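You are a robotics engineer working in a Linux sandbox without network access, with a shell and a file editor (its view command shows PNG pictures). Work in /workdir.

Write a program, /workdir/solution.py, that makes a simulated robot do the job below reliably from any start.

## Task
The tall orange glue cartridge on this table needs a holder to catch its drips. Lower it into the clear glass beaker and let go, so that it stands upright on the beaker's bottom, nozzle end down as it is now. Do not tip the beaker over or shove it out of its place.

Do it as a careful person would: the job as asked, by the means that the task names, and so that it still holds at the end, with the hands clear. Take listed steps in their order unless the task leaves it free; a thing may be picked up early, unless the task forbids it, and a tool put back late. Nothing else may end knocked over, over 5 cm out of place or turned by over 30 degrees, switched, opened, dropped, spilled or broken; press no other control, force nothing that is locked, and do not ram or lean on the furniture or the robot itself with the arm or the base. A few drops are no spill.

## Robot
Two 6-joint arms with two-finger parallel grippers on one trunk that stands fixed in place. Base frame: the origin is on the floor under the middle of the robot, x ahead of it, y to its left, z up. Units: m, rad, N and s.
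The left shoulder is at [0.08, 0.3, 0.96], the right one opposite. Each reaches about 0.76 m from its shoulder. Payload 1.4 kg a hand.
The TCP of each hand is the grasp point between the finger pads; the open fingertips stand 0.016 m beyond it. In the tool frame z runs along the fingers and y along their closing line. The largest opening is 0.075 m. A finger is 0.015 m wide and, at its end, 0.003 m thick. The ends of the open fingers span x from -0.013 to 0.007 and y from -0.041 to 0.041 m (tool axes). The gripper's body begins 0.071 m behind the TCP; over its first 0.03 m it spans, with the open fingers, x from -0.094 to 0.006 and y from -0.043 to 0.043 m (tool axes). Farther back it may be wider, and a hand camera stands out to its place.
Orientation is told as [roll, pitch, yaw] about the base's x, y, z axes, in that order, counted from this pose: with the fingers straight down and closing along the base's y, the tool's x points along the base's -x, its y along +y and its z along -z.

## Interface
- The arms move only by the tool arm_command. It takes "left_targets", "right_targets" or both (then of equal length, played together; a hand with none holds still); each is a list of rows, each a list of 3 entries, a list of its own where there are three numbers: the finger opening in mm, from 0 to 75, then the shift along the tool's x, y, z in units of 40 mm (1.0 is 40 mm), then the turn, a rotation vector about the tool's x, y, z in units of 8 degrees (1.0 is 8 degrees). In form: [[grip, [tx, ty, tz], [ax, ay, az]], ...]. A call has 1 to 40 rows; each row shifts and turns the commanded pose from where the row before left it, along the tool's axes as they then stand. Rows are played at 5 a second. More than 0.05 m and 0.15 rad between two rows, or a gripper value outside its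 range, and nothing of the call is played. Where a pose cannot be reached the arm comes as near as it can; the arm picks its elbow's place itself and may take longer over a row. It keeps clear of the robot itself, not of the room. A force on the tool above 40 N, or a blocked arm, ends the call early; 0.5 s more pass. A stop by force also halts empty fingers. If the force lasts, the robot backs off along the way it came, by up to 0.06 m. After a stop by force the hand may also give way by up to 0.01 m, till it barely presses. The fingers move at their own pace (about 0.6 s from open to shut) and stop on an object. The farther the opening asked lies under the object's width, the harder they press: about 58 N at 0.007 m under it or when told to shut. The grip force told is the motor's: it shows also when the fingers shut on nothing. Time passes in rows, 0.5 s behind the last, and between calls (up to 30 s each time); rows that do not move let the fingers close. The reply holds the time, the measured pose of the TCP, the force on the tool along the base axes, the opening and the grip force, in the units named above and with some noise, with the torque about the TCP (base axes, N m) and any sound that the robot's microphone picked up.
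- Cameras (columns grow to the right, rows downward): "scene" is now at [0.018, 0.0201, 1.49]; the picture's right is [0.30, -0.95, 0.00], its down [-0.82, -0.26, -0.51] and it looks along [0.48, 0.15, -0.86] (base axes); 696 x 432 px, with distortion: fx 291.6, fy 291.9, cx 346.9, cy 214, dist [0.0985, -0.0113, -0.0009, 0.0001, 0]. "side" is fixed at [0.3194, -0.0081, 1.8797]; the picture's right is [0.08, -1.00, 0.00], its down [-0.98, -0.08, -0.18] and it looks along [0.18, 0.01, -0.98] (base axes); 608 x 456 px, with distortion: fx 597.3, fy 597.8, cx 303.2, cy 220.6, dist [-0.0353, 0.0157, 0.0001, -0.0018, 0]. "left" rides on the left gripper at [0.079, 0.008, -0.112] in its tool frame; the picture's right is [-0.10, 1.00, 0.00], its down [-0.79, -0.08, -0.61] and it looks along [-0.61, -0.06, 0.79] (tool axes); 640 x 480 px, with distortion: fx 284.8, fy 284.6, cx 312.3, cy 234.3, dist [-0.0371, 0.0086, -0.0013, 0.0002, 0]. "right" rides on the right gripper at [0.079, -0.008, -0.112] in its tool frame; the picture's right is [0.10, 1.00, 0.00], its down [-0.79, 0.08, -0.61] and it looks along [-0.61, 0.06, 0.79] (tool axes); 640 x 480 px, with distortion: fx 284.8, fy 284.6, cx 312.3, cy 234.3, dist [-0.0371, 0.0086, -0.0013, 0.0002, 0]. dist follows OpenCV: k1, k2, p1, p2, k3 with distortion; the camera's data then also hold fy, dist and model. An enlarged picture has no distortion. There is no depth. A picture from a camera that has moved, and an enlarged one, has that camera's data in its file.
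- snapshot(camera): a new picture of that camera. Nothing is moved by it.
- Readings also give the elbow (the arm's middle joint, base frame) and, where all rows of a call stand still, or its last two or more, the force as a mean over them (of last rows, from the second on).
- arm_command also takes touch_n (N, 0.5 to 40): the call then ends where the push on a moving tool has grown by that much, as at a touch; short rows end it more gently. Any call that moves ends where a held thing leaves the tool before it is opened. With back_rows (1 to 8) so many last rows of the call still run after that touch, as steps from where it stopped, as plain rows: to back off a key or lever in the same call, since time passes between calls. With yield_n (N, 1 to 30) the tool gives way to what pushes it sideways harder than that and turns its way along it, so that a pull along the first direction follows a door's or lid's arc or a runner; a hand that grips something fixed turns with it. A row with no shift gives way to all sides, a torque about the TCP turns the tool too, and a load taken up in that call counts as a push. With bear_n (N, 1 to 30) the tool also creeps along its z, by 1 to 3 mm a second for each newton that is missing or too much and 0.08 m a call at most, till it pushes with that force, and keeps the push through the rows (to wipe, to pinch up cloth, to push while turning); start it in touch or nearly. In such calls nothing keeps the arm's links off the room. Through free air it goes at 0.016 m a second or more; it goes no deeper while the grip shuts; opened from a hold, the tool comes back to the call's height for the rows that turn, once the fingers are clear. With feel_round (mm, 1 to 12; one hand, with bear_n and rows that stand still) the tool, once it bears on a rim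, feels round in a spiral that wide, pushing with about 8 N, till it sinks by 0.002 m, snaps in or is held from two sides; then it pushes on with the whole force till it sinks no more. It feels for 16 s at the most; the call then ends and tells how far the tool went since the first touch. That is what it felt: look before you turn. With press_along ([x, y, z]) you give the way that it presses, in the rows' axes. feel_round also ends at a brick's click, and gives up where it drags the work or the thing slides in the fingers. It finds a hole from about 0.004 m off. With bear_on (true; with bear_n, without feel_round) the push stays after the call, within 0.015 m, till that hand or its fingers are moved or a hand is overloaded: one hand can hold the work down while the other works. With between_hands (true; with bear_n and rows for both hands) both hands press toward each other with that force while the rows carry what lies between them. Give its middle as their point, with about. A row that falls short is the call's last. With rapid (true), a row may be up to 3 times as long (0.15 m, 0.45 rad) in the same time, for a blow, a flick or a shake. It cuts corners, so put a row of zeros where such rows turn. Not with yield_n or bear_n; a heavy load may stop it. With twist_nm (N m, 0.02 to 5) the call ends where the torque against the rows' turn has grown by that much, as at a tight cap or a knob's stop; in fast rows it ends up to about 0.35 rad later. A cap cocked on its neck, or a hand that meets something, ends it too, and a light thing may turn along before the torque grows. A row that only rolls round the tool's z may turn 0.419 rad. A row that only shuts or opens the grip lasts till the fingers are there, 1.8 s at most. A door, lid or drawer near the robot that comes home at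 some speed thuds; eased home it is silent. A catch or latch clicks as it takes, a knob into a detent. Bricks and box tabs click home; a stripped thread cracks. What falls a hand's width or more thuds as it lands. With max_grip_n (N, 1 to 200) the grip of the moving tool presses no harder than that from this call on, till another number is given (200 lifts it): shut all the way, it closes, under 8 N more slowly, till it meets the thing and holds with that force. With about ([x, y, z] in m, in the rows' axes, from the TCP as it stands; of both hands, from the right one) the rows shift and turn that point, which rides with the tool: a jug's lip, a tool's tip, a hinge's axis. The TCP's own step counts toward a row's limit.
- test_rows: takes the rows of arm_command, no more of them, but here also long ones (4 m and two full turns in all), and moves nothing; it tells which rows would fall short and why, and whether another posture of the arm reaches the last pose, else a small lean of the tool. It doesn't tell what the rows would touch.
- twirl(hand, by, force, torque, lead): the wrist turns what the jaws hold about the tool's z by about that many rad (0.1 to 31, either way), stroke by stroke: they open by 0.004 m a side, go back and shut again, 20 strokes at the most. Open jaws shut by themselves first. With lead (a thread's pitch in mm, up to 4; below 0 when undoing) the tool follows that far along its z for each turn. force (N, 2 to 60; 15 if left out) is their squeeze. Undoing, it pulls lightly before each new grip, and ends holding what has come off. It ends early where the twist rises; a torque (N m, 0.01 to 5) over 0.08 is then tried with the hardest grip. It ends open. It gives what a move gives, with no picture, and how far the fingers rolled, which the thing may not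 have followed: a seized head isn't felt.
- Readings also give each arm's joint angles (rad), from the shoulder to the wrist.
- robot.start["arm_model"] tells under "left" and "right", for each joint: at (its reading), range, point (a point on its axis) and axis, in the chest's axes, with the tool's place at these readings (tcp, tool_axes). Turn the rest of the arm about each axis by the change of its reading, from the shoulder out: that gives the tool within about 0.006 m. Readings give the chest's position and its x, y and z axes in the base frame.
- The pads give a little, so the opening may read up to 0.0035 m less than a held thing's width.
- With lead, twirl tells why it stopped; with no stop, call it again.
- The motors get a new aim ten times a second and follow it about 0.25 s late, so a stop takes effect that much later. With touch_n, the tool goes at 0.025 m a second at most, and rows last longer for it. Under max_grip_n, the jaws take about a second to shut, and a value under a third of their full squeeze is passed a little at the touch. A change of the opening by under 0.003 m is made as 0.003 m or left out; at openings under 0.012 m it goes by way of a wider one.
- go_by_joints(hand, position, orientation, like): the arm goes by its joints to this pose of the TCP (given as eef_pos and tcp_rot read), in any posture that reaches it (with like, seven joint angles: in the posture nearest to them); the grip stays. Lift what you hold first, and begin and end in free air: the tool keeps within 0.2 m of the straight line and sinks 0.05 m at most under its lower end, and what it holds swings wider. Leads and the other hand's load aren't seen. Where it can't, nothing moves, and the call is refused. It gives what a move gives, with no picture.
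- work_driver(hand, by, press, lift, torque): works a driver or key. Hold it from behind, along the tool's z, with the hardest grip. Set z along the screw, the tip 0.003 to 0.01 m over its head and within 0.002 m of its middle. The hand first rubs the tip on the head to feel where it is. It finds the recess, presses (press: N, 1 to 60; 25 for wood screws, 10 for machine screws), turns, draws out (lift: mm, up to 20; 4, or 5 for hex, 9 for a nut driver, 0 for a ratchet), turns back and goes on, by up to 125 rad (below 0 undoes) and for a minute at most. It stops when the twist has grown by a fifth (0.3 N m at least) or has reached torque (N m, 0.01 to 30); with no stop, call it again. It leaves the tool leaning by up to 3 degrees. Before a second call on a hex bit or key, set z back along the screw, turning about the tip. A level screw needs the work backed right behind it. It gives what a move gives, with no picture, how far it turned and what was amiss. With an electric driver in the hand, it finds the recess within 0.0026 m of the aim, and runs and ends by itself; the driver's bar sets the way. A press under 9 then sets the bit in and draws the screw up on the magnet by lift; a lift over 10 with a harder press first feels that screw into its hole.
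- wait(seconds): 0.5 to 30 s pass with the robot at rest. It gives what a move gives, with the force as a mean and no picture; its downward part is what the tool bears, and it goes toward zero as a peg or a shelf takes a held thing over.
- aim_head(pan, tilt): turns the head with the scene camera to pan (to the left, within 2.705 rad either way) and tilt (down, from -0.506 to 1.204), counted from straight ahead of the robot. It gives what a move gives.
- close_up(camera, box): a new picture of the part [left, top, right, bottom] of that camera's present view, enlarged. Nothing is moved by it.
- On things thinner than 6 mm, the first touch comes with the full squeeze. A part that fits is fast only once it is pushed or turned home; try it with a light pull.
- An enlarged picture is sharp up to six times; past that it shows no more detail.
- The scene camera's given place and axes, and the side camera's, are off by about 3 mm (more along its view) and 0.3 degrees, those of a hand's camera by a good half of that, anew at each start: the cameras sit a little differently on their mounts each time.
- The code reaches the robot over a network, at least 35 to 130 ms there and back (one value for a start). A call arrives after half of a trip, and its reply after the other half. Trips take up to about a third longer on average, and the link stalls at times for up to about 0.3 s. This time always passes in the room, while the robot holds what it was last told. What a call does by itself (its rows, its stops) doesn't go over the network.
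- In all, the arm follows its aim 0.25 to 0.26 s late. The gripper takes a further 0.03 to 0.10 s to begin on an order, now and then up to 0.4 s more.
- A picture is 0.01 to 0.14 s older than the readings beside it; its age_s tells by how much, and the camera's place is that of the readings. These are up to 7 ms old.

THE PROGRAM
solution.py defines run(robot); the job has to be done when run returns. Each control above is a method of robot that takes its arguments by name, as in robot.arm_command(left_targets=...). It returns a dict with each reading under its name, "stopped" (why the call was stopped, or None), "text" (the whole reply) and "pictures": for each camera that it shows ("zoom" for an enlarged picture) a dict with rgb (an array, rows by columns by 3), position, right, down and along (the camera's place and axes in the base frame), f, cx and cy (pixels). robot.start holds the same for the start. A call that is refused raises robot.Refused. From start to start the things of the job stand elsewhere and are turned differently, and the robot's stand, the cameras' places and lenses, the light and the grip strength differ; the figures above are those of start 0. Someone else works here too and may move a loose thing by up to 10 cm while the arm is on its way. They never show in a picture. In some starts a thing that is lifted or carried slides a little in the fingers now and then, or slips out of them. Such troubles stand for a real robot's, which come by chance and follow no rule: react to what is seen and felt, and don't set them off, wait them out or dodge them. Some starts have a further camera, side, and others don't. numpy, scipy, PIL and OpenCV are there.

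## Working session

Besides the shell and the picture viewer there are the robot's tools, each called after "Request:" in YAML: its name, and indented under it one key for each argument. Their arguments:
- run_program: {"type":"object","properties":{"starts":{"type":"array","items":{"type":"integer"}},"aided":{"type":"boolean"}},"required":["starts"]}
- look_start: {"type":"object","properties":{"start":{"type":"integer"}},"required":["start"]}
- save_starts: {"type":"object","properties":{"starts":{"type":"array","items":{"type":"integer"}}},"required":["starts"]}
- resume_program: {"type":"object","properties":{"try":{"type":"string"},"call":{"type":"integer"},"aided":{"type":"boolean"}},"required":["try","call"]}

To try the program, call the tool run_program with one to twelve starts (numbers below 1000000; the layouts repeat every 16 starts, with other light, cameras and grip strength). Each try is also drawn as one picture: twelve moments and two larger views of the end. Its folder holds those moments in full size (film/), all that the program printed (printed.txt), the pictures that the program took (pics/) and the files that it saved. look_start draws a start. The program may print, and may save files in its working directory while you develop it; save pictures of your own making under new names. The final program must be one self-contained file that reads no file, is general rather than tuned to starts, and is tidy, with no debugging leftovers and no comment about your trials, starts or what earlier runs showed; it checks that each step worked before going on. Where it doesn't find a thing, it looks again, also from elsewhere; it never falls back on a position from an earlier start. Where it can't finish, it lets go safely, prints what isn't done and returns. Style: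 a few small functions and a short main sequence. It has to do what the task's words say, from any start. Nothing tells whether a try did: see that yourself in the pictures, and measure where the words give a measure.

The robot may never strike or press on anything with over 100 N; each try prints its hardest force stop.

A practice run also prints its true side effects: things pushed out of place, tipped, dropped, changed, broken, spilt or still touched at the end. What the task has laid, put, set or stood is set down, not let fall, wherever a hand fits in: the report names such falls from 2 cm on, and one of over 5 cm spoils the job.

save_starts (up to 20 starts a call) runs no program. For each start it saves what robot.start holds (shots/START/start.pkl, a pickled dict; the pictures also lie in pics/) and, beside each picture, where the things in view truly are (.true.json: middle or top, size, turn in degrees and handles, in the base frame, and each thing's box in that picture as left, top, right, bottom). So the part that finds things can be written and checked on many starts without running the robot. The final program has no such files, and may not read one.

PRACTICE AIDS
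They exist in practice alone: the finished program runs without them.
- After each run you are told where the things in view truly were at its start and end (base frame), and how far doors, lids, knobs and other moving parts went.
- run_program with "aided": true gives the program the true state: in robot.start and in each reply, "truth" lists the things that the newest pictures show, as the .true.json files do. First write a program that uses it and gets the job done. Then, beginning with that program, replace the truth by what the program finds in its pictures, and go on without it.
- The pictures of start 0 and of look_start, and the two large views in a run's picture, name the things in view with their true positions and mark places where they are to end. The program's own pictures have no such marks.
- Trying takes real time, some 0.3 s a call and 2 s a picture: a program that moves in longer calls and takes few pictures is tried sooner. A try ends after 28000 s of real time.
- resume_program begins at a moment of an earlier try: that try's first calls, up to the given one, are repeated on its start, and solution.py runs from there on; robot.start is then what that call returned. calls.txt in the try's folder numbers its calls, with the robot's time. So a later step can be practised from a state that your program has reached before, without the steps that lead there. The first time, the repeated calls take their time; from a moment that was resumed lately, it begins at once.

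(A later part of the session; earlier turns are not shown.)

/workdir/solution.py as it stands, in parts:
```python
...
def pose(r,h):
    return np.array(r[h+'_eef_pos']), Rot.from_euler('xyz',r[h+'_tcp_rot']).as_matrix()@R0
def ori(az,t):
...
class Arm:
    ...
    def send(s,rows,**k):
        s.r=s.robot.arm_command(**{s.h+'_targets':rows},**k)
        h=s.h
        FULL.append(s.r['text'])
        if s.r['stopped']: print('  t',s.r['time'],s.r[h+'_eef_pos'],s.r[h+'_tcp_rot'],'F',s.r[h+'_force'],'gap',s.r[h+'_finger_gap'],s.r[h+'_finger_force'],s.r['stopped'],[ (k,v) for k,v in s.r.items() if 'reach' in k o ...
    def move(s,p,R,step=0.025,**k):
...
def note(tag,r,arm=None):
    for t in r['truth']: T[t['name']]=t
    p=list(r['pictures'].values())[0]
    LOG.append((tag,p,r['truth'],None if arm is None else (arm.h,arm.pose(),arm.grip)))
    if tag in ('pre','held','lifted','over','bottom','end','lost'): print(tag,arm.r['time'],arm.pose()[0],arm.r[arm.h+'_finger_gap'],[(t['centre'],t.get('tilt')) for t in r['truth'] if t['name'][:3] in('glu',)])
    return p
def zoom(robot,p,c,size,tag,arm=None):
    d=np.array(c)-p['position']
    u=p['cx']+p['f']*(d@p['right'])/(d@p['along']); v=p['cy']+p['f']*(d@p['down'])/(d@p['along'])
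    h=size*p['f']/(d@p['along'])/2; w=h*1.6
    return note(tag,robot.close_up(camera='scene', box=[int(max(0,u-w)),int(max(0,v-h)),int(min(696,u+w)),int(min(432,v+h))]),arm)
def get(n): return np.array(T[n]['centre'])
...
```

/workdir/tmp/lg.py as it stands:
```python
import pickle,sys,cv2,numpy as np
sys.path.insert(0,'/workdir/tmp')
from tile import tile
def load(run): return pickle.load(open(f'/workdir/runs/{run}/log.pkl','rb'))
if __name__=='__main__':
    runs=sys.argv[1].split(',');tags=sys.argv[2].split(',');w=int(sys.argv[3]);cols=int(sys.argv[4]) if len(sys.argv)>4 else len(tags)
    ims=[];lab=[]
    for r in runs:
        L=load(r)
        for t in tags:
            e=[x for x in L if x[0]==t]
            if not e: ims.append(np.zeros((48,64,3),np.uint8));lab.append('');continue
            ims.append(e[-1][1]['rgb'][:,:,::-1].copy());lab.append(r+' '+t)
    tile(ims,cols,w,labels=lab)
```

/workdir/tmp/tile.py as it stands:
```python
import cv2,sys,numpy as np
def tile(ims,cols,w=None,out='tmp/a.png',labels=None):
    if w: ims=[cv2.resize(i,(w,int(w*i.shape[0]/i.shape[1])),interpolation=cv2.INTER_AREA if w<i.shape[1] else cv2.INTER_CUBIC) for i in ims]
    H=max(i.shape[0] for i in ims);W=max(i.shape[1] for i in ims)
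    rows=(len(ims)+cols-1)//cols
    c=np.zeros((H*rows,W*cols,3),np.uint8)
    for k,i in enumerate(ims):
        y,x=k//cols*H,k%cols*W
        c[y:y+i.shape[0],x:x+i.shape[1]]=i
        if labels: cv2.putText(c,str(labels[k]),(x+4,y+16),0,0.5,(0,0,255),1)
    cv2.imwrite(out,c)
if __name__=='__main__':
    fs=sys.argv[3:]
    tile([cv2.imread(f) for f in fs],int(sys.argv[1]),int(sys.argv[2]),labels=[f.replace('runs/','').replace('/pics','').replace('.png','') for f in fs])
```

View /workdir/tmp/a.png

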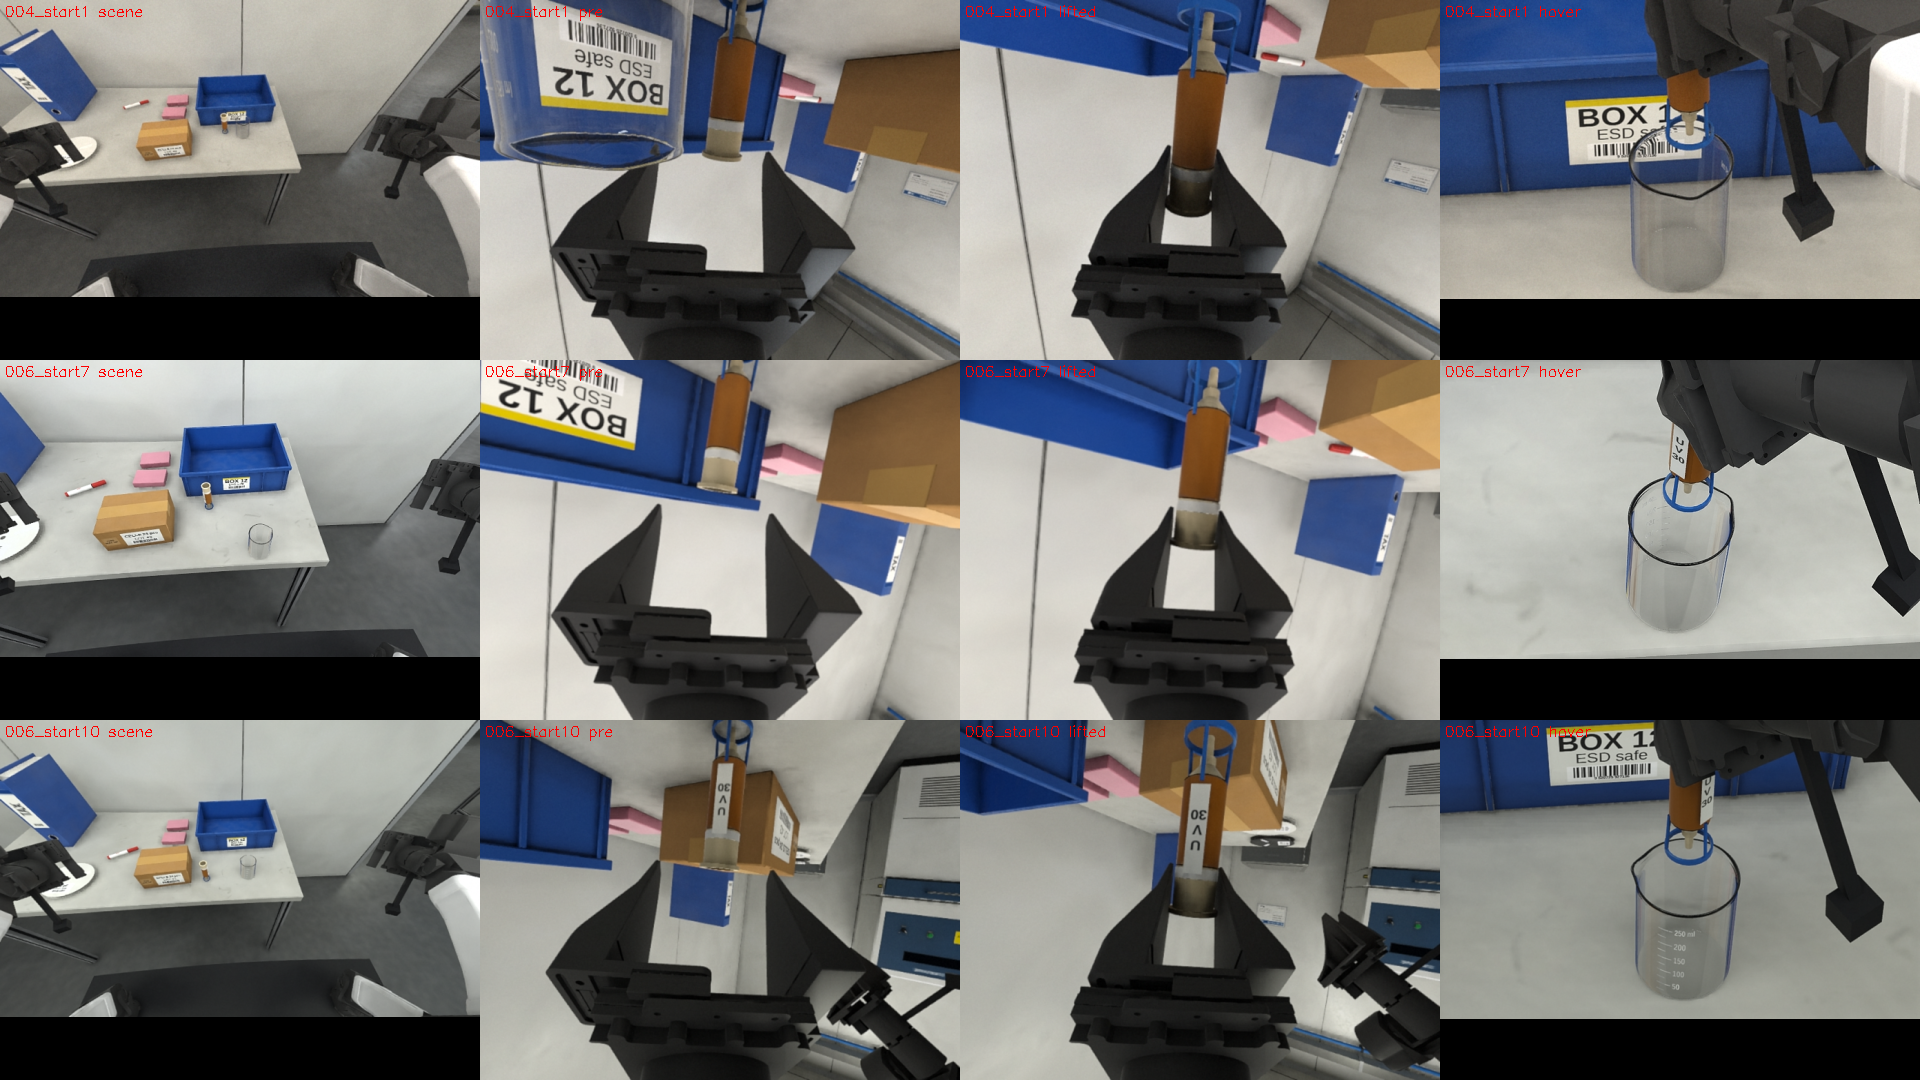

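```bash
cd /workdir; cat > tmp/core.py <<'E'
"""Stand the glue cartridge upright in the glass beaker.

Both things are found by fitting their outlines to pictures. The head camera surveys the table
and centres the cartridge over the beaker; the hand camera guides the grasp and watches the hold.
Units are metres and radians, but millimetres for the finger opening.
"""
from collections import namedtuple

import cv2
import numpy as np
from scipy.spatial.transform import Rotation

UP = np.array([0.0, 0.0, 1.0])

# The things. Heights count from the foot of each.
LENGTH, BARREL_R, FLANGE_R, BORE_R, FOOT_R = 0.110, 0.0135, 0.0158, 0.012, 0.015
ORANGE_LOW, ORANGE_HIGH = 0.029, 0.0805
RIM_HEIGHT, RIM_R, GLASS_FLOOR = 0.094, 0.0345, 0.004
BENCH_HEIGHT = 0.85  # where the search for the table top begins
VIEWS = [(0.53, -0.03), (0.50, -0.35), (0.50, 0.30), (0.75, -0.03)]

# The robot.
SHOULDER = {"right": np.array([0.06, -0.3, 0.96]), "left": np.array([0.06, 0.3, 0.96])}
FINGERS_DOWN = np.diag([-1.0, 1.0, -1.0])
HAND_BALLS = np.array([[0.079, 0, -0.112, 0.022], [0.04, 0, -0.12, 0.01]] + [
    [0.002, sign * y, z, 0.006] for sign in (-1, 1)
    for y, z in ((0.035, 0.012), (0.04, -0.015), (0.05, -0.04), (0.07, -0.071), (0.03, -0.08))])
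PINCH = np.array([-0.009, 0.0, -0.002])  # the flange's place between the pads, in tool axes
OPEN, AJAR, GRIP_N = 62, 42, 30  # ajar, the fingers still fit inside the rim
CARRY = 0.125  # height of the carried cartridge's foot over the table
ATTEMPTS = 6

Scene = namedtuple("Scene", "cartridge axis beaker clutter")
Fit = namedtuple("Fit", "foot axis score")


class Trouble(Exception):
    """A step did not work."""


def unit(v):
    return v / np.maximum(np.linalg.norm(v, axis=-1, keepdims=True), 1e-9)


def level(v):
    return v * [1, 1, 0]


def distance(a, b):
    return np.linalg.norm(a - b, axis=-1)


def angle(a, b):
    return np.arccos(np.clip(a @ b, -1, 1))


# ---------------------------------------------------------------- outlines in pictures

def arc(radius, height, start, end, count):
    """Outline points, each with its tangent, on a circle; 0 degrees faces the camera."""
    turn = np.radians(np.linspace(start, end, count))
    s, c, zero = np.sin(turn), np.cos(turn), np.zeros(count)
    return np.c_[radius * s, radius * c, height + zero, np.sign(end - start) * np.c_[c, -s, zero]]


def flanks(low, high, count):
    """Outline points, each with its tangent, up both sides of the barrel."""
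    return np.array([[s * BARREL_R, 0, h, 0, 0, s] for s in (-1, 1) for h in np.linspace(low, high, count)])


BARREL = np.vstack([flanks(ORANGE_LOW + 0.004, ORANGE_HIGH - 0.003, 8),
                    arc(BARREL_R, ORANGE_LOW, -60, 60, 8), arc(BARREL_R, ORANGE_HIGH, 60, -60, 8)])
UPPER = np.vstack([flanks(ORANGE_HIGH + 0.004, LENGTH - 0.006, 5),
                   arc(FLANGE_R, LENGTH, 15, 345, 12), arc(BORE_R, LENGTH, 15, 345, 12)])
FOOT = arc(FOOT_R, 0.002, -130, 130, 14)
RIM = arc(RIM_R, RIM_HEIGHT, 0, 351, 40)


def project(picture, points):
    """Pixels (column, row) of points in the base frame."""
    rays = points - picture["position"]
    depth = np.maximum(rays @ picture["along"], 1e-3)
    x, y = rays @ picture["right"] / depth, rays @ picture["down"] / depth
    k1, k2 = picture.get("dist", [0, 0])[:2]
    r2 = np.minimum(x * x + y * y, 4.0)
    scale = picture["f"] * (1 + r2 * (k1 + r2 * k2))
    return np.stack([picture["cx"] + scale * x, picture["cy"] + scale * y], -1)


def soften(picture, point, grain):
    """The picture blurred to a grain (in metres at this point), and that grain in pixels."""
    pixels = max(0.7, grain * picture["f"] / distance(point, picture["position"]))
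    return dict(picture, rgb=cv2.GaussianBlur(picture["rgb"].astype(np.float32), (0, 0), 0.6 * pixels), grain=pixels)


def sample(picture, outline, feet, axes, offsets):
    """Colours beside an outline, offset by so many grains, for many poses: [offset][pose, point, rgb]."""
    side = unit(np.cross(picture["position"] - feet, axes))
    frames = np.stack([side, np.cross(axes, side), axes], 1)
    points = feet[:, None] + outline[:, :3] @ frames
    pixels = project(picture, points)
    tangent = unit(project(picture, points + 1e-3 * outline[:, 3:] @ frames) - pixels)
    step = picture["grain"] * tangent[..., ::-1] * [-1, 1]
    return [cv2.remap(picture["rgb"], (pixels + k * step).astype(np.float32), None, cv2.INTER_LINEAR,
                      borderMode=cv2.BORDER_REPLICATE) for k in offsets]


def contrast(colour, i, j):
    return (colour[..., i] - colour[..., j]) / (colour[..., i] + colour[..., j] + 10)


def orange(colour):
    return np.clip(np.minimum(contrast(colour, 0, 2) / 0.55, contrast(colour, 0, 1) / 0.22), 0, 1)


def edge(a, b):
    change = np.linalg.norm((a - b) / (a + b + 30), axis=-1)
    return change / (change + 0.15)


def cartridge_score(picture, feet, axes):
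    """How well an orange barrel, a flanged top and a blue foot ring show at these poses."""
    inner, outer = sample(picture, BARREL, feet, axes, (1, -1))
    barrel = orange(inner) - orange(outer) + edge(inner, outer)
    upper = edge(*sample(picture, UPPER, feet, axes, (1, -1)))
    ring, inside, outside = [contrast(c, 2, 0) for c in sample(picture, FOOT, feet, axes, (0, 2.5, -2.5))]
    foot = np.clip(ring - np.maximum(inside, outside), -0.1, 0.4)
    return 0.5 * barrel.mean(1) + 0.5 * upper.mean(1) + foot.mean(1)


def beaker_score(picture, feet, axes):
    """How well the thin dark line of the glass rim shows at these poses."""
    line, inside, outside = [c.max(-1) for c in sample(picture, RIM, feet, axes, (0, 2.5, -2.5))]
    return 2 * np.clip(1 - line / (np.minimum(inside, outside) + 1), -0.1, 0.5).mean(1)


def fit(picture, score, foot, axis, spread, lean=0.0):
    """The best pose near a guess, by random search from coarse to fine grain."""
    random = np.random.default_rng(0)
    side = unit(np.cross(axis, picture["position"] - foot))
    leans = lean * np.array([side, np.cross(axis, side)])

    def poses(x):
        axes = unit(axis + x[:, 3:] @ leans)
        return foot + x[:, :3] * spread + LENGTH / 2 * (axis - axes), axes

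    mean, cover = np.zeros(5), np.eye(5)
    for grain in (0.003, 0.0015, 0.0008):
        soft = soften(picture, foot, grain)
        for count in (2000, 1000, 300, 300, 300, 300, 300, 300):
            x = random.multivariate_normal(mean, cover, count)
            best = x[np.argsort(0.005 * (x * x).sum(1) - score(soft, *poses(x)))[:25]]
            move = best.mean(0) - mean
            cover = 0.3 * cover + 0.7 * np.cov(best.T) + 0.35 * np.outer(move, move) + 1e-5 * np.eye(5)
            mean = mean + move
        cover = 3 * cover
    feet, axes = poses(mean[None])
    return Fit(feet[0], axes[0], score(soft, feet, axes)[0])


def table_grid(centre, step):
    x, y = np.mgrid[-0.25:0.3:step, -0.4:0.4:step].reshape(2, -1)
    return centre + np.c_[x, y, 0 * x]


def likely_places(picture, score, centre):
    """The three best places for an upright thing on the table round this point."""
    soft, feet = soften(picture, centre, 0.0015), table_grid(centre, 0.002)
    scores = np.concatenate([score(soft, part, 0 * part + UP) for part in np.array_split(feet, 25)])
    for _ in range(3):
        best = feet[scores.argmax()]
        scores[distance(feet, best) < 0.03] = -1
        yield best


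def find_clutter(picture, centre):
    """Places on the table taken by bulky coloured things, such as boxes."""
    coloured = (cv2.cvtColor(cv2.blur(picture["rgb"], (3, 3)), cv2.COLOR_RGB2HSV)[..., 1] > 80).astype(np.uint8)
    patch = np.ones([int(0.04 * picture["f"] / distance(centre, picture["position"])) | 1] * 2, np.uint8)
    bulky = cv2.morphologyEx(cv2.morphologyEx(coloured, cv2.MORPH_CLOSE, patch), cv2.MORPH_OPEN, patch)
    places = table_grid(centre, 0.015)
    pixels = project(picture, np.stack([places + 0.02 * UP, places + 0.08 * UP]))
    return places[cv2.remap(bulky, pixels.astype(np.float32), None, cv2.INTER_NEAREST).all(0)]


# ---------------------------------------------------------------- the head

class Head:
    def __init__(self, robot):
        self.robot, self.view, self.target = robot, robot.start["pictures"]["scene"], None

    def aim(self, point):
        if self.target is None or distance(point, self.target) > 0.05:
            x, y, z = point - self.view["position"]
            self.robot.aim_head(pan=float(np.arctan2(y, x)), tilt=float(min(1.2, np.arctan2(-z, np.hypot(x, y)))))
            self.target = point
        self.view = self.robot.snapshot(camera="scene")["pictures"]["scene"]

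    def zoom(self, foot, size=0.2):
        """An enlarged picture, about `size` high, of what stands at this place."""
        centre = foot + 0.06 * UP
        half = size / 2 * self.view["f"] / distance(centre, self.view["position"]) * np.array([1.6, 1])
        limit = self.view["rgb"].shape[1::-1]
        middle = np.clip(project(self.view, centre), half, limit - half)
        box = [int(v) for v in np.r_[middle - half, middle + half]]
        return self.robot.close_up(camera="scene", box=box)["pictures"]["zoom"]

    def see_cartridge(self, foot):
        found = fit(self.zoom(foot), cartridge_score, foot, UP, [0.007, 0.007, 0.008], 0.05)
        return found if found.score > 0.65 else None

    def see_beaker(self, foot):
        found = fit(self.zoom(foot), beaker_score, foot, UP, [0.005, 0.005, 0])
        return found if found.score > 0.35 else None

    def search(self, score, confirm, table, views=VIEWS):
        """Look over the table, view by view, until a likely place is confirmed."""
        for x, y in views:
            centre = np.array([x, y, table])
            self.aim(centre)
            for place in likely_places(self.zoom(centre, 0.5), score, centre):
                found = confirm(place)
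                if found:
                    return found
        return None


def survey(head):
    cartridge = head.search(cartridge_score, head.see_cartridge, BENCH_HEIGHT)
    if not cartridge:
        raise Trouble("no standing cartridge is in view")
    beaker = head.search(beaker_score, head.see_beaker, cartridge.foot[2])
    if not beaker:
        raise Trouble("no standing beaker is in view")
    clutter = find_clutter(head.view, (cartridge.foot + beaker.foot) / 2)
    return Scene(cartridge.foot, cartridge.axis, beaker.foot, clutter)


def in_beaker(scene):
    return distance(scene.cartridge, scene.beaker) < RIM_R


# ---------------------------------------------------------------- the arms

def hand_axes(heading, tilt):
    """Tool axes with the fingers tilted up from straight down, toward a heading."""
    return Rotation.from_euler("xyz", [0, -tilt, heading]).as_matrix() @ FINGERS_DOWN


def backed_off(position, axes):
    """A little above and behind a grasp, with the fingers clear of the flange."""
    return position + 0.035 * (UP - unit(level(axes[:, 2])))


class Arm:
    def __init__(self, robot, side):
        self.robot, self.side, self.opening, self.parked = robot, side, OPEN, False
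        self.read(robot.start)

    def read(self, reply):
        self.position = np.array(reply[self.side + "_eef_pos"])
        self.axes = Rotation.from_euler("xyz", reply[self.side + "_tcp_rot"]).as_matrix() @ FINGERS_DOWN
        self.gap = reply[self.side + "_finger_gap"]

    def send(self, rows, **options):
        self.parked = False
        reply = self.robot.arm_command(**{self.side + "_targets": rows}, **options)
        self.read(reply)
        if reply["stopped"]:
            raise Trouble(f"the {self.side} arm was stopped: {reply['stopped']}")

    def move(self, position, axes, step):
        """Command the straight way from the measured pose to this one."""
        shift, turn = position - self.position, Rotation.from_matrix(self.axes.T @ axes).as_rotvec()
        count = int(np.clip(np.ceil(max(np.linalg.norm(shift) / step, np.linalg.norm(turn) / 0.1)), 1, 40))
        passed = [self.axes @ Rotation.from_rotvec(turn * i / count).as_matrix() for i in range(count)]
        self.send([[self.opening, list(shift @ now / count / 0.04), list(turn / count / np.radians(8))]
                   for now in passed])

    def go(self, position, axes, step=0.025, within=0.01):
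        """Move, and make up for what the soft joints leave undone."""
        for _ in range(4):
            self.move(position, axes, step)
            if distance(self.position, position) < within:
                return
        if distance(self.position, position) > within + 0.01:
            raise Trouble(f"the {self.side} arm does not reach its goal")

    def grip(self, opening):
        self.opening = opening
        self.send([[opening, [0, 0, 0], [0, 0, 0]]], max_grip_n=GRIP_N)

    def holds(self):
        return self.opening == 0 and 0.021 < self.gap < 0.037

    def see_cartridge(self, top, axis):
        """The cartridge's top and axis by the hand camera, in the frame of the arm's readings."""
        picture = self.robot.snapshot(camera=self.side)["pictures"][self.side]
        found = fit(picture, cartridge_score, top - LENGTH * axis, axis, 0.012, 0.08)
        if found.score < 0.45:
            raise Trouble("the hand camera does not see the cartridge where it should be")
        return found.foot + LENGTH * found.axis, found.axis

    def bearing(self, point):
        x, y, _ = point - SHOULDER[self.side]
        return np.arctan2(y, x)

    def spare_reach(self, position, axes):
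        """How far a pose lies within the range of the elbow and of the wrist's pitch."""
        wrist = position - axes @ [0.043, 0, 0.1666] - SHOULDER[self.side]
        outward = unit(level(wrist))
        pointing = unit(np.array([axes[:, 2] @ outward, axes[2, 2]]))
        out, up = np.array([wrist @ outward - 0.02, wrist[2]]) - 0.074 * pointing
        span, upper_arm, forearm = np.hypot(out, up), 0.264, 0.252
        bend = np.arccos(np.clip((span ** 2 + forearm ** 2 - upper_arm ** 2) / (2 * span * forearm), -1, 1))
        pitch = np.arctan2(*pointing) % (2 * np.pi) - np.arctan2(out, up) - bend - 0.24
        return min(upper_arm + forearm - span, span - 0.12, 0.2 * (1.536 - abs(pitch)))

    def raised(self, position, axes, height):
        """The place at this height over a position, drawn in as far as the reach demands."""
        place, inward = level(position) + height * UP, unit(level(SHOULDER[self.side] - position))
        for _ in range(12):
            if self.spare_reach(place, axes) < 0.015:
                place = place + 0.01 * inward
        return place

    def park(self):
        """Draw back and up, then aside, out of the head's view."""
        if self.parked:
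            return
        sign = np.sign(SHOULDER[self.side][1])
        if angle(self.axes[:, 2], -UP) < 0.4:
            self.move(level(self.position) + [-0.02, 0, 1.0], hand_axes(0, 0.3), 0.04)
        elif self.position[2] < 1.05:
            self.move(self.raised(backed_off(self.position, self.axes), self.axes, 1.07), self.axes, 0.012)
        self.move(np.array([0.36, sign * 0.46, 1.10]), hand_axes(sign * 0.5, 1.05), 0.04)
        self.parked = True


# ---------------------------------------------------------------- choosing the grasp

def clearance(position, axes, table, obstacles):
    """The hand's least distance from the table and from upright posts (x, y, top, radius)."""
    balls = position + HAND_BALLS[:, :3] @ axes.T
    beside = distance(balls[:, None, :2], obstacles[:, :2]) - obstacles[:, 3]
    gaps = np.c_[np.maximum(beside, 1.5 * (balls[:, 2:] - obstacles[:, 2])), balls[:, 2] - table]
    return (gaps.min(1) - HAND_BALLS[:, 3]).min()


def posts(places, height, radius):
    return np.c_[places + height * UP, np.full(len(places), radius)]


def best_heading(arm, tilt, foot, rise, obstacles):
    """(merit, heading) of the best way to hold a cartridge that stands here, and `rise` above."""
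    options = []
    for offset in np.radians(np.arange(-40, 41, 5)):
        heading = arm.bearing(foot) + offset
        axes = hand_axes(heading, tilt)
        grasp = foot + LENGTH * UP - axes @ PINCH
        reach = min(arm.spare_reach(p, axes) for p in (grasp, grasp + rise * UP))
        room = min(clearance(p, axes, foot[2], obstacles) for p in (grasp, backed_off(grasp, axes)))
        merit = sum(min(margin, 0.04) - 5 * max(0, 0.012 - margin) for margin in (reach, room))
        options.append((merit - 0.01 * abs(offset), heading))
    return max(options)


def choose_grasp(arms, scene):
    """The arm and tool axes that leave the most reach and room, at the cartridge and the beaker."""
    clutter = posts(scene.clutter, 0.11, 0.01)
    with_beaker = np.vstack([clutter, posts(scene.beaker[None], RIM_HEIGHT, RIM_R + 0.004)])
    options = []
    for arm in arms:
        for tilt in np.radians(np.arange(50, 86, 5)):
            pick, heading = best_heading(arm, tilt, scene.cartridge, 0.02, with_beaker)
            place, _ = best_heading(arm, tilt, scene.beaker, CARRY, clutter)
            options.append((pick + place - 0.02 * tilt, arm, hand_axes(heading, tilt)))
    return max(options, key=lambda option: option[0])[1:]


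# ---------------------------------------------------------------- the job

class Hold:
    """The cartridge in a hand, from the moment it is gripped on the table."""

    def __init__(self, arm, table):
        self.arm, self.table = arm, table
        self.top, self.axis = PINCH, UP @ arm.axes
        self.look()
        self.first_top, self.first_axis = self.top, self.axis
        self.taken_at, self.taken_axes = arm.position, arm.axes

    def look(self):
        """Measure anew how the cartridge lies in the tool's axes."""
        arm = self.arm
        if not arm.holds():
            raise Trouble("the cartridge is not in the fingers")
        top, axis = arm.see_cartridge(arm.position + arm.axes @ self.top, arm.axes @ self.axis)
        self.top, self.axis = (top - arm.position) @ arm.axes, axis @ arm.axes

    def slid(self):
        return distance(self.top, self.first_top)

    def upright_axes(self, heading):
        """Tool axes toward a heading that hold the cartridge as upright as it stood."""
        x, y, _ = self.taken_axes[:, 2]
        swing = Rotation.from_rotvec((heading - np.arctan2(y, x)) * UP).as_matrix()
        return swing @ self.taken_axes @ Rotation.from_rotvec(np.cross(self.axis, self.first_axis)).as_matrix()

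    def hand_height(self, axes, rise):
        """The height that the TCP reads when the foot is `rise` over the table."""
        return (self.taken_at + self.taken_axes @ self.first_top - axes @ self.top)[2] + rise

    def rise(self):
        return self.arm.position[2] - self.hand_height(self.arm.axes, 0)


def pick_up(head, arm, axes, scene):
    top, axis = scene.cartridge + LENGTH * scene.axis, UP
    near = backed_off(top - axes @ PINCH, axes)
    arm.opening = OPEN
    arm.go(arm.raised(near, axes, top[2] + 0.11), axes, within=0.02)
    if not head.see_cartridge(scene.cartridge):
        raise Trouble("the cartridge has been moved")
    arm.go(near, axes)
    top, axis = arm.see_cartridge(top, axis)
    axes = Rotation.from_rotvec((axis @ axes[:, 1]) * unit(np.cross(axis, axes[:, 1]))).as_matrix() @ axes
    arm.go((backed_off(top - axes @ PINCH, axes) + top - axes @ PINCH) / 2, axes, 0.012, within=0.005)
    for _ in range(5):
        top, axis = arm.see_cartridge(top, axis)
        if distance(top - arm.axes @ PINCH, arm.position) < 0.003:
            break
        arm.go(top - axes @ PINCH, axes, 0.012, within=0.002)
    arm.grip(0)
    return Hold(arm, scene.cartridge[2])


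def lift(hold):
    arm, axes = hold.arm, hold.arm.axes
    arm.go(arm.position + 0.025 * UP, axes, 0.01, within=0.015)
    arm.go(arm.raised(arm.position, axes, hold.hand_height(axes, CARRY)), axes, 0.015)
    hold.look()


def off_centre(head, hold, beaker):
    """The level way from the carried cartridge's middle to the beaker's axis."""
    arm = hold.arm
    guess = level(arm.position + arm.axes @ hold.top) + (hold.table + hold.rise()) * UP
    found = fit(head.zoom(beaker), cartridge_score, guess, UP, [0.012, 0.012, 0], 0.02)
    if found.score < 0.4:
        raise Trouble("the head does not see the carried cartridge")
    return level(beaker - found.foot - LENGTH / 2 * found.axis)


def bring_over_beaker(head, hold, scene):
    """Centre the cartridge above the rim; gives the beaker's place."""
    arm, beaker, correction = hold.arm, scene.beaker, np.zeros(3)
    for _ in range(8):
        _, heading = best_heading(arm, angle(hold.taken_axes[:, 2], -UP), beaker, CARRY, posts(scene.clutter, 0.11, 0.01))
        axes = hold.upright_axes(heading)
        goal = level(beaker - axes @ hold.top) + correction + hold.hand_height(axes, CARRY) * UP
        arm.go(goal, axes, 0.015, within=0.005)
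        hold.look()
        found = head.see_beaker(beaker)
        if not found:
            arm.park()
            found = head.search(beaker_score, head.see_beaker, beaker[2])
            if not found:
                raise Trouble("the beaker is no longer in view")
            beaker = found.foot
            continue
        beaker = found.foot
        miss = off_centre(head, hold, beaker)
        if np.linalg.norm(miss) < 0.007:
            return beaker, arm.position + miss
        correction = level(arm.position + miss - beaker + axes @ hold.top)
    raise Trouble("the cartridge does not come to rest over the beaker")


def touch_down(hold, place, floor):
    """Lower in small steps until the hand stops sinking, with the foot `floor` over the table."""
    arm, axes, lag = hold.arm, hold.arm.axes, 0.0
    while lag < 0.003 and hold.rise() > floor - 0.008:
        height = arm.position[2]
        step = np.clip(hold.rise() - floor - 0.012, 0.003, 0.02)
        arm.move(level(place) + (height - step) * UP, axes, 0.007)
        lag = max(0.0, lag + 0.65 * step - (height - arm.position[2])) if hold.rise() < floor + 0.07 or step < 0.02 else 0.0
    hold.look()
    if abs(hold.rise() - floor) > 0.012:
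        raise Trouble("the cartridge stopped short of the bottom")


def let_go(arm):
    arm.grip(AJAR)
    arm.move(backed_off(arm.position, arm.axes) + 0.015 * UP, arm.axes, 0.008)


def put_back(hold):
    """Stand a cartridge that is still held where it was taken from."""
    arm = hold.arm
    x, y, _ = hold.taken_axes[:, 2]
    axes = hold.upright_axes(np.arctan2(y, x))
    place = hold.taken_at + hold.taken_axes @ hold.first_top - axes @ hold.top
    if distance(level(arm.position), level(place)) > 0.03:
        arm.go(arm.raised(arm.position, arm.axes, hold.hand_height(arm.axes, CARRY)), arm.axes, 0.015)
        arm.go(arm.raised(place, axes, hold.hand_height(axes, CARRY)), axes, 0.015)
    arm.go(level(place) + hold.hand_height(axes, 0.03) * UP, axes, 0.012)
    touch_down(hold, place, 0.0)
    let_go(arm)


def transfer(head, arms, scene):
    arm, axes = choose_grasp(arms, scene)
    hold = pick_up(head, arm, axes, scene)
    try:
        lift(hold)
        beaker, place = bring_over_beaker(head, hold, scene)
        arm.go(level(place) + hold.hand_height(arm.axes, 0.065) * UP, arm.axes, 0.008, within=0.02)
        place = arm.position + off_centre(head, hold, beaker)
        touch_down(hold, place, GLASS_FLOOR)
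        let_go(arm)
    except Trouble:
        if arm.holds():
            put_back(hold)
        raise


def run(robot):
    head, arms = Head(robot), [Arm(robot, side) for side in SHOULDER]
    for attempt in range(ATTEMPTS + 1):
        try:
            for arm in arms:
                arm.park()
            scene = survey(head)
            if in_beaker(scene) and angle(scene.axis, UP) < 0.1:
                print("Done: the cartridge stands upright in the beaker.")
                return
            if attempt < ATTEMPTS:
                transfer(head, arms, scene)
        except Trouble as trouble:
            print(f"Trouble: {trouble}.")
    print("Not done: the cartridge does not stand upright in the beaker.")
E
cat > tmp/dev.py <<'E'


# ======== dev wrapper
import pickle as _pk, sys as _sys, traceback as _tb
_LOG=[];_OUT=[];_T={};_N=[0]
def _say(*a): _OUT.append(' '.join(str(x) for x in a))
def _who():
    f=_sys._getframe(2);n=[]
    while f and f.f_code.co_name not in('_run0',):
        if f.f_code.co_name not in('send','call','<lambda>','move','run','transfer','zoom','<module>'): n.append(f.f_code.co_name)
        if f.f_code.co_name=='run': break
        f=f.f_back
    return '/'.join(n[::-1][:3])
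def _mm(v): return '['+' '.join(f'{1000*x:.0f}' for x in v)+']'
class _Proxy:
    def __init__(s,r):
        s._r=r;s.start=r.start;s.Refused=r.Refused
        for t in r.start.get('truth',[]): _T[t['name']]=t
    def __getattr__(s,name):
        def call(**k):
            r=getattr(s._r,name)(**k);_N[0]+=1;w=_who()
            tr=r.get('truth') or []
            for t in tr: _T[t['name']]=t
            if name in('snapshot','close_up'):
                p=list(r['pictures'].values())[0]
                _LOG.append((f'{_N[0]}:{w}',p,tr,None))
                tt=[f"{t['name'][:3]} {_mm(t['centre'])} t{t.get('tilt')}" for t in tr if t['name'] in('glue cartridge','lab beaker')]
                _say(_N[0],w,name,k.get('camera'),*tt)
            elif name=='arm_command':
                h='left' if 'left_targets' in k else 'right'
                _say(_N[0],w,f"t{r['time']}",h[0],len(k[h+'_targets']),_mm(r[h+'_eef_pos']),np.degrees(r[h+'_tcp_rot']).round(0),'gap',r[h+'_finger_gap'],'F',np.round(r[h+'_force']),r['stopped'] or '',*[f'{a}={b}' for a,b in r.items() if 'reach' in a or 'sound' in a or 'hear' in a])
            else: _say(_N[0],w,name,k)
            return r
        return call
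_fit0=fit
def fit(picture,score,*a,**k):
    f=_fit0(picture,score,*a,**k)
    _say('    fit',score.__name__[:4],'foot',_mm(f.foot),'mid',_mm(f.foot+0.055*f.axis),'lean',np.degrees(f.axis[:2]).round(1),f's {f.score:.2f}')
    return f
_look0=Hold.look
def _look(self):
    _look0(self);_say('    hold top',_mm(self.top),'axis',np.degrees(self.axis).round(1),'rise',_mm([self.rise()]) if hasattr(self,'taken_at') else '')
Hold.look=_look
_run0=run
_print=print
def print(*a): _say('PRINT',*a);_print(*a)
def run(robot):
    try: _run0(_Proxy(robot))
    finally:
        _pk.dump(_LOG,open('log.pkl','wb'));open('trace.txt','w').write('\n'.join(_OUT)+'\n')
E
cat > tmp/mk.sh <<'E'
#!/bin/sh
cd /workdir
if [ "$1" = final ]; then cp tmp/core.py solution.py; else cat tmp/core.py tmp/dev.py > solution.py; fi
python3 -c "import ast;ast.parse(open('solution.py').read())"
E
chmod +x tmp/mk.sh; tmp/mk.sh
cat > tmp/ev4.py <<'E'
import sys,glob,os,time; sys.path.insert(0,'tmp')
from lg import *
from core import *
import core
np.set_printoptions(linewidth=200,suppress=True,precision=3)
runs=[os.path.basename(r) for r in sorted(glob.glob('runs/004_*')+glob.glob('runs/006_*'))]
def tr(e,n): return np.array([t for t in e[2] if t['name']==n][0]['centre'])
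class FR: start={s+k:v for s in('left','right') for k,v in(('_eef_pos',[0,0,0]),('_tcp_rot',[0,0,0]),('_finger_gap',0))}
ims=[]
for r in runs:
    E={e[0]:e for e in load(r)[::-1]}
    C=tr(E['wide'],'glue cartridge');B=tr(E['wide'],'lab beaker');C[2]=B[2]=0.85
    c0=np.array([0.53,-0.03,0.85]);t=time.time()
    pc=list(likely_places(E['wide'][1],cartridge_score,c0));pb=list(likely_places(E['wide'][1],beaker_score,c0))
    t=time.time()-t
    fc=fit(E['cart'][1],cartridge_score,pc[0],UP,[.007,.007,.008],0.05)
    fb=fit(E['beaker'][1],beaker_score,pb[0]*[1,1,0]+fc.foot[2]*UP,UP,[.005,.005,0])
    cl=find_clutter(E['scene'][1],(C+B)/2)
    t2=time.time();arm,axes=choose_grasp([Arm(FR,s) for s in SHOULDER],Scene(C,UP,B,cl));t2=time.time()-t2
    print(r[9:],f'{t:.1f}s {t2:.1f}s',(distance(np.array(pc),C)*1e3).round(),(distance(np.array(pb),B)*1e3).round(),((fc.foot-C)*1e3).round(1),round(fc.score,2),((fb.foot-B)*1e3).round(1),round(fb.score,2),arm.side,np.degrees(angle(axes[:,2],-UP)).round(),np.degrees(np.arctan2(axes[1,2],axes[0,2])-arm.bearing(C)).round(), 'nearest clutter',distance(cl,C).min().round(3),distance(cl,B).min().round(3))
    im=E['scene'][1]['rgb'][:,:,::-1].copy()
    for q in project(E['scene'][1],cl): cv2.circle(im,tuple(q.round().astype(int)),1,(0,255,0),-1)
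    ims.append(im[60:330,100:560])
tile(ims,4)
E
python3 tmp/ev4.py
```

```text
0 2.1s 0.2s [  5.  33. 354.] [  6. 272. 205.] [-2.4  3.3 -1.1] 1.01 [-3.8  2.2 -1.1] 0.8 left 50.0 -10.0 nearest clutter 0.111 0.172
1 1.9s 0.2s [  6.  40. 411.] [  6. 375. 412.] [ 0.8  1.  -8.1] 1.16 [ 3.3  1.2 -8.1] 0.73 right 75.0 5.0 nearest clutter 0.039 0.08
14 1.9s 0.2s [  4.  33. 469.] [  4. 131. 266.] [-1.8  2.9 -2.5] 1.26 [ 0.2  2.  -2.5] 0.8 left 60.0 10.0 nearest clutter 0.02 0.157
3 1.9s 0.1s [  2. 203. 151.] [  4. 294. 242.] [-1.2 -0.4 -1.4] 1.2 [-2.2 -1.2 -1.4] 0.82 right 50.0 0.0 nearest clutter 0.179 0.173
10 2.0s 0.2s [  1. 366. 232.] [  1. 259. 144.] [ 3.9  0.8 -5.5] 0.96 [ 4.1 -3.1 -5.5] 0.73 right 55.0 20.0 nearest clutter 0.074 0.167
11 2.0s 0.2s [  9.  28. 422.] [  8. 149. 257.] [ 3.8 -7.1 -0.2] 1.3 [ 5.8 -6.4 -0.2] 0.74 left 70.0 25.0 nearest clutter 0.036 0.159
12 1.9s 0.2s [  3. 252. 291.] [  5. 123. 115.] [ 3.8  4.2 -5.1] 1.04 [ 2.7  3.9 -5.1] 0.65 right 50.0 0.0 nearest clutter 0.119 0.119
13 2.0s 0.2s [  2. 324. 236.] [  4. 115. 233.] [ 4.2  3.4 -4.4] 1.19 [ 3.5  3.8 -4.4] 0.82 right 50.0 0.0 nearest clutter 0.093 0.135
15 1.9s 0.2s [  6. 323. 203.] [  4. 315. 277.] [-0.4 -3.2 -4.9] 1.22 [ 0.6 -1.3 -4.9] 0.78 right 55.0 0.0 nearest clutter 0.123 0.156
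2 2.1s 0.2s [  4. 303. 285.] [  9. 224. 196.] [-2.4  0.8 -3.1] 1.21 [-5.6  2.2 -3.1] 0.81 right 50.0 0.0 nearest clutter 0.113 0.211
4 2.0s 0.1s [  4. 264. 250.] [  4. 213. 396.] [ 5.   2.2 -3.5] 1.16 [ 3.   3.  -3.5] 0.83 right 50.0 0.0 nearest clutter 0.165 0.243
5 2.0s 0.2s [  7.  37. 381.] [  9. 202. 322.] [-6.4 -1.3 -2. ] 1.25 [-5.9 -3.3 -2. ] 0.69 right 60.0 -0.0 nearest clutter 0.08 0.095
6 2.1s 0.2s [  4. 332.  35.] [  4. 237. 155.] [-3.1 -2.7 -2.6] 1.19 [-2.2 -1.6 -2.6] 0.84 right 50.0 0.0 nearest clutter 0.124 0.172
7 2.1s 0.2s [  4.  34. 410.] [  4. 228. 236.] [-3.7  0.1 -1.3] 1.01 [-2.8  1.4 -1.3] 0.82 left 50.0 20.0 nearest clutter 0.043 0.239
8 2.3s 0.2s [  4. 304.  27.] [  1. 340. 305.] [0.9 1.  1.6] 1.17 [-0.  -0.7  1.6] 0.66 right 60.0 0.0 nearest clutter 0.175 0.132
9 2.1s 0.2s [  6. 281. 288.] [  7. 170. 261.] [ 6.1 -3.2 -1.5] 1.16 [ 8.2 -3.1 -1.5] 0.78 right 50.0 0.0 nearest clutter 0.146 0.161
```

View /workdir/tmp/a.png

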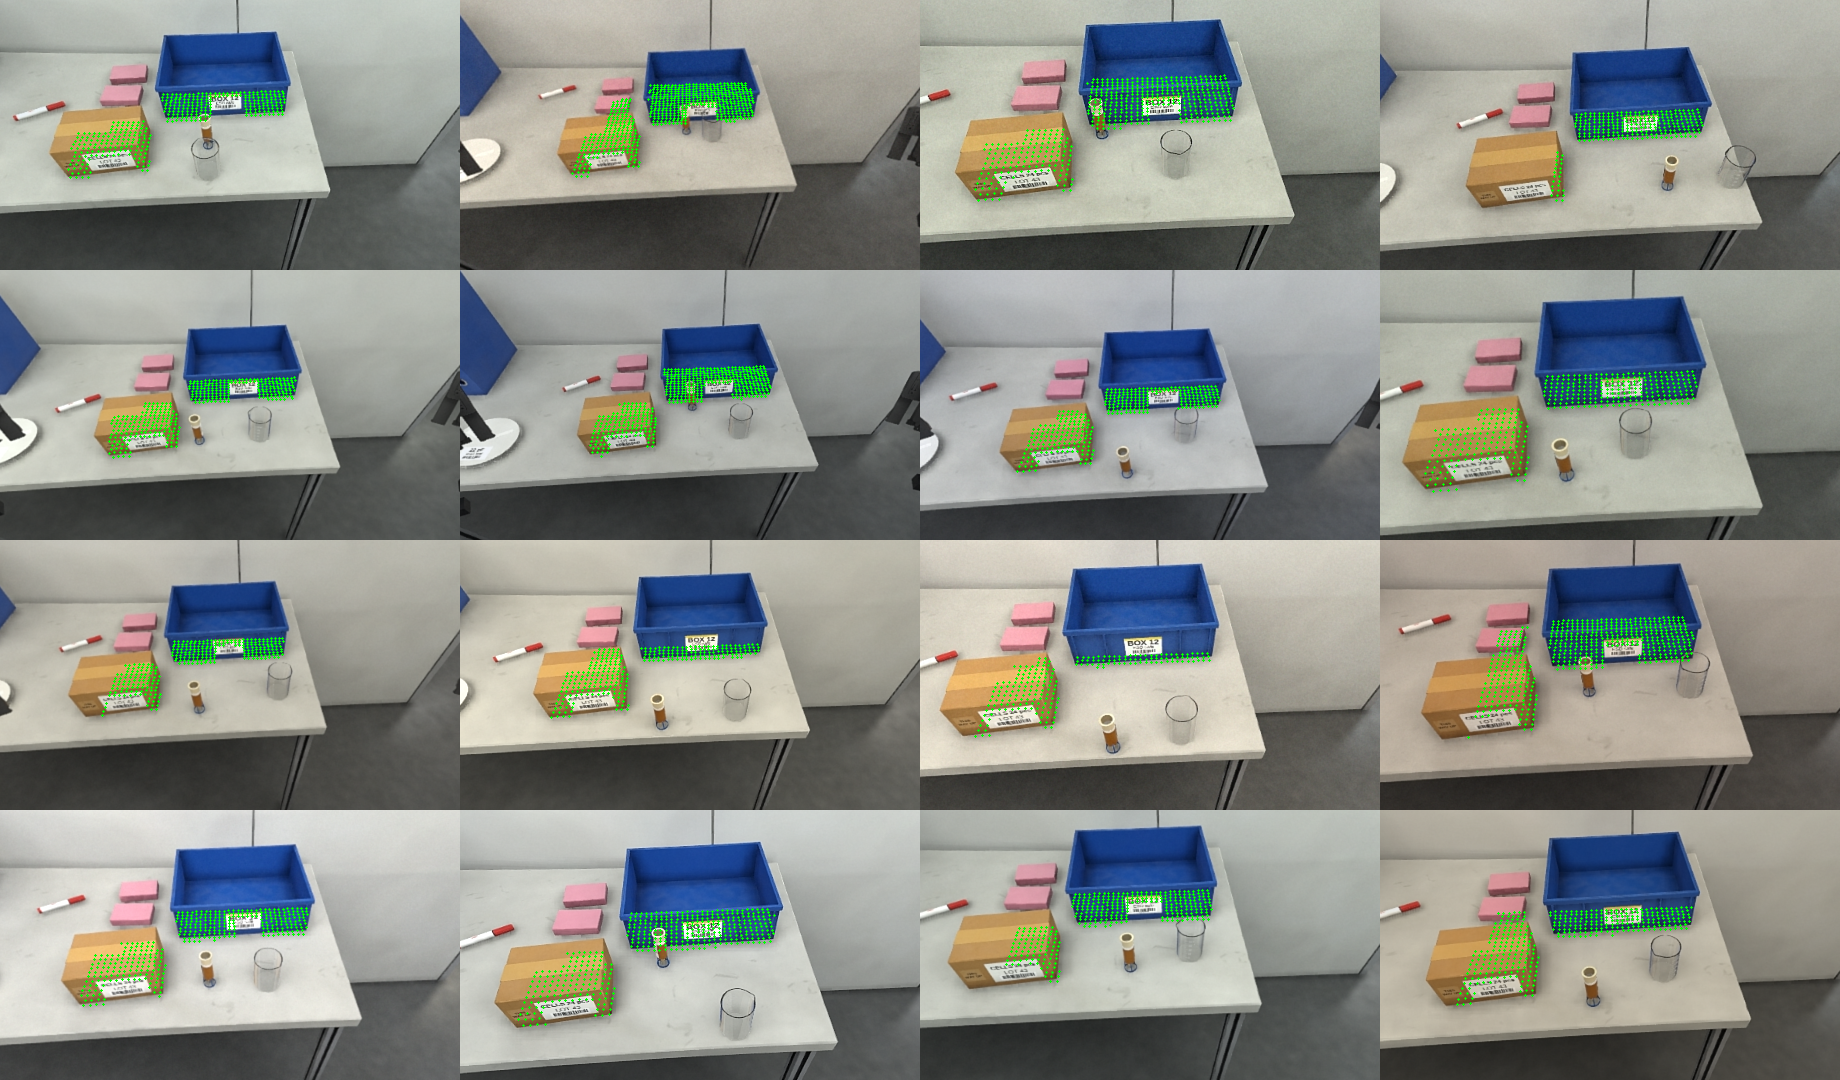

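```bash
cd /workdir; python3 - <<'E'
s=open('tmp/core.py').read()
a=s.index('def table_grid');b=s.index('# ---------------------------------------------------------------- the head')
s=s[:a]+'''def table_grid(centre, half_width, step):
    x, y = np.mgrid[-0.25:0.3:step, -half_width:half_width:step].reshape(2, -1)
    return centre + np.c_[x, y, 0 * x]


def likely_places(picture, score, centre):
    """The three best places for an upright thing on the table round this point."""
    soft, feet = soften(picture, centre, 0.0015), table_grid(centre, 0.4, 0.002)
    scores = np.concatenate([score(soft, part, 0 * part + UP) for part in np.array_split(feet, 25)])
    for _ in range(3):
        best = feet[scores.argmax()]
        scores[distance(feet, best) < 0.03] = -1
        yield best


def find_clutter(picture, cartridge):
    """Places on the table taken by bulky coloured things, such as boxes."""
    coloured = (cv2.cvtColor(cv2.blur(picture["rgb"], (3, 3)), cv2.COLOR_RGB2HSV)[..., 1] > 80).astype(np.uint8)
    width = int(0.04 * picture["f"] / distance(cartridge, picture["position"])) | 1
    ends = project(picture, np.array([cartridge, cartridge + LENGTH * UP]))
    cv2.polylines(coloured, [ends.astype(np.int32)], False, 0, width + 2)
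    for operation in (cv2.MORPH_CLOSE, cv2.MORPH_OPEN):
        coloured = cv2.morphologyEx(coloured, operation, np.ones((width, width), np.uint8))
    places = table_grid(cartridge, 0.6, 0.015)
    pixels = project(picture, np.stack([places + 0.02 * UP, places + 0.08 * UP]))
    return places[cv2.remap(coloured, pixels.astype(np.float32), None, cv2.INTER_NEAREST).all(0)]


'''+s[b:]
s=s.replace('''    clutter = find_clutter(head.view, (cartridge.foot + beaker.foot) / 2)
    return Scene(cartridge.foot, cartridge.axis, beaker.foot, clutter)''','''    return Scene(cartridge.foot, cartridge.axis, beaker.foot, find_clutter(head.view, cartridge.foot))''')
open('tmp/core.py','w').write(s)
E
sed -i 's/find_clutter(E\[.scene.\]\[1\],(C+B)\/2)/find_clutter(E["scene"][1],C)/' tmp/ev4.py; python3 tmp/ev4.py | sed 's/.*\(left\|right\)/\1/' ; tmp/mk.sh
```

```text
left 50.0 -10.0 nearest clutter 0.119 0.183
right 75.0 5.0 nearest clutter 0.057 0.078
left 60.0 20.0 nearest clutter 0.046 0.157
right 50.0 0.0 nearest clutter 0.18 0.176
right 55.0 20.0 nearest clutter 0.075 0.166
right 70.0 -5.0 nearest clutter 0.057 0.168
right 50.0 0.0 nearest clutter 0.125 0.113
right 50.0 0.0 nearest clutter 0.09 0.13
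right 55.0 0.0 nearest clutter 0.12 0.157
right 50.0 0.0 nearest clutter 0.116 0.213
right 50.0 0.0 nearest clutter 0.163 0.24
right 60.0 -0.0 nearest clutter 0.092 0.095
right 50.0 0.0 nearest clutter 0.12 0.174
left 50.0 35.0 nearest clutter 0.057 0.244
right 60.0 0.0 nearest clutter 0.171 0.124
right 50.0 0.0 nearest clutter 0.136 0.156
```

Request:
run_program:
  starts: [17,19,30]
  aided: true

```text
start 17: the program ran to its end; ended at 53 s after 53 calls; force stops 0; side effects: none; picture: runs/007_start17/film.png
truly, at the start (base frame, m): glue cartridge middle [0.698, 0.037, 0.905], turned 93.0 degrees; lab beaker middle [0.676, -0.054, 0.897], turned 6.0 degrees; shipping carton middle [0.61, 0.3, 0.9], turned -84.0 degrees; component reel middle [0.589, 0.704, 0.858], turned -91.0 degrees
truly, at the end (base frame, m): glue cartridge middle [0.685, -0.056, 0.909], turned 77.0 degrees; lab beaker middle [0.676, -0.054, 0.897], turned 6.0 degrees; shipping carton middle [0.61, 0.3, 0.9], turned -84.0 degrees; component reel middle [0.589, 0.704, 0.858], turned -91.0 degrees
Done: the cartridge stands upright in the beaker.

start 19: the program ran to its end; ended at 54 s after 56 calls; force stops 0; side effects: none; picture: runs/007_start19/film.png
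truly, at the start (base frame, m): glue cartridge middle [0.466, -0.134, 0.905], turned 141.0 degrees; lab beaker middle [0.484, -0.308, 0.897], turned -107.0 degrees; shipping carton middle [0.51, 0.25, 0.9], turned -84.0 degrees; component reel middle [0.489, 0.654, 0.858], turned -91.0 degrees; foam pad middle [0.75, 0.27, 0.863]
truly, at the end (base frame, m): glue cartridge middle [0.485, -0.31, 0.909], turned 116.0 degrees; lab beaker middle [0.484, -0.308, 0.897], turned -107.0 degrees; shipping carton middle [0.51, 0.25, 0.9], turned -84.0 degrees; component reel middle [0.489, 0.654, 0.858], turned -91.0 degrees
Done: the cartridge stands upright in the beaker.

start 30: the program ran to its end; ended at 214 s after 245 calls; force stops 0; side effects: cartridge is still touched; picture: runs/007_start30/film.png
truly, at the start (base frame, m): glue cartridge middle [0.661, 0.133, 0.905], turned 95.0 degrees; lab beaker middle [0.541, -0.051, 0.897], turned 10.0 degrees; shipping carton middle [0.56, 0.3, 0.9], turned -84.0 degrees
truly, at the end (base frame, m): glue cartridge middle [0.36, 0.459, 1.046], turned 132.0 degrees; lab beaker middle [0.541, -0.051, 0.897], turned 10.0 degrees; shipping carton middle [0.56, 0.3, 0.9], turned -84.0 degrees; component reel middle [0.539, 0.704, 0.858], turned -91.0 degrees
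Trouble: the left arm was stopped: stopped in row 4 (left hand): the held thing left the tool; the commanded pose is now the measured one.
Trouble: the cartridge stopped short of the bottom.
Trouble: the cartridge stopped short of the bottom.
Trouble: no standing cartridge is in view.
Trouble: no standing cartridge is in view.
Trouble: no standing cartridge is in view.
Trouble: no standing cartridge is in view.
Not done: the cartridge does not stand upright in the beaker.
```

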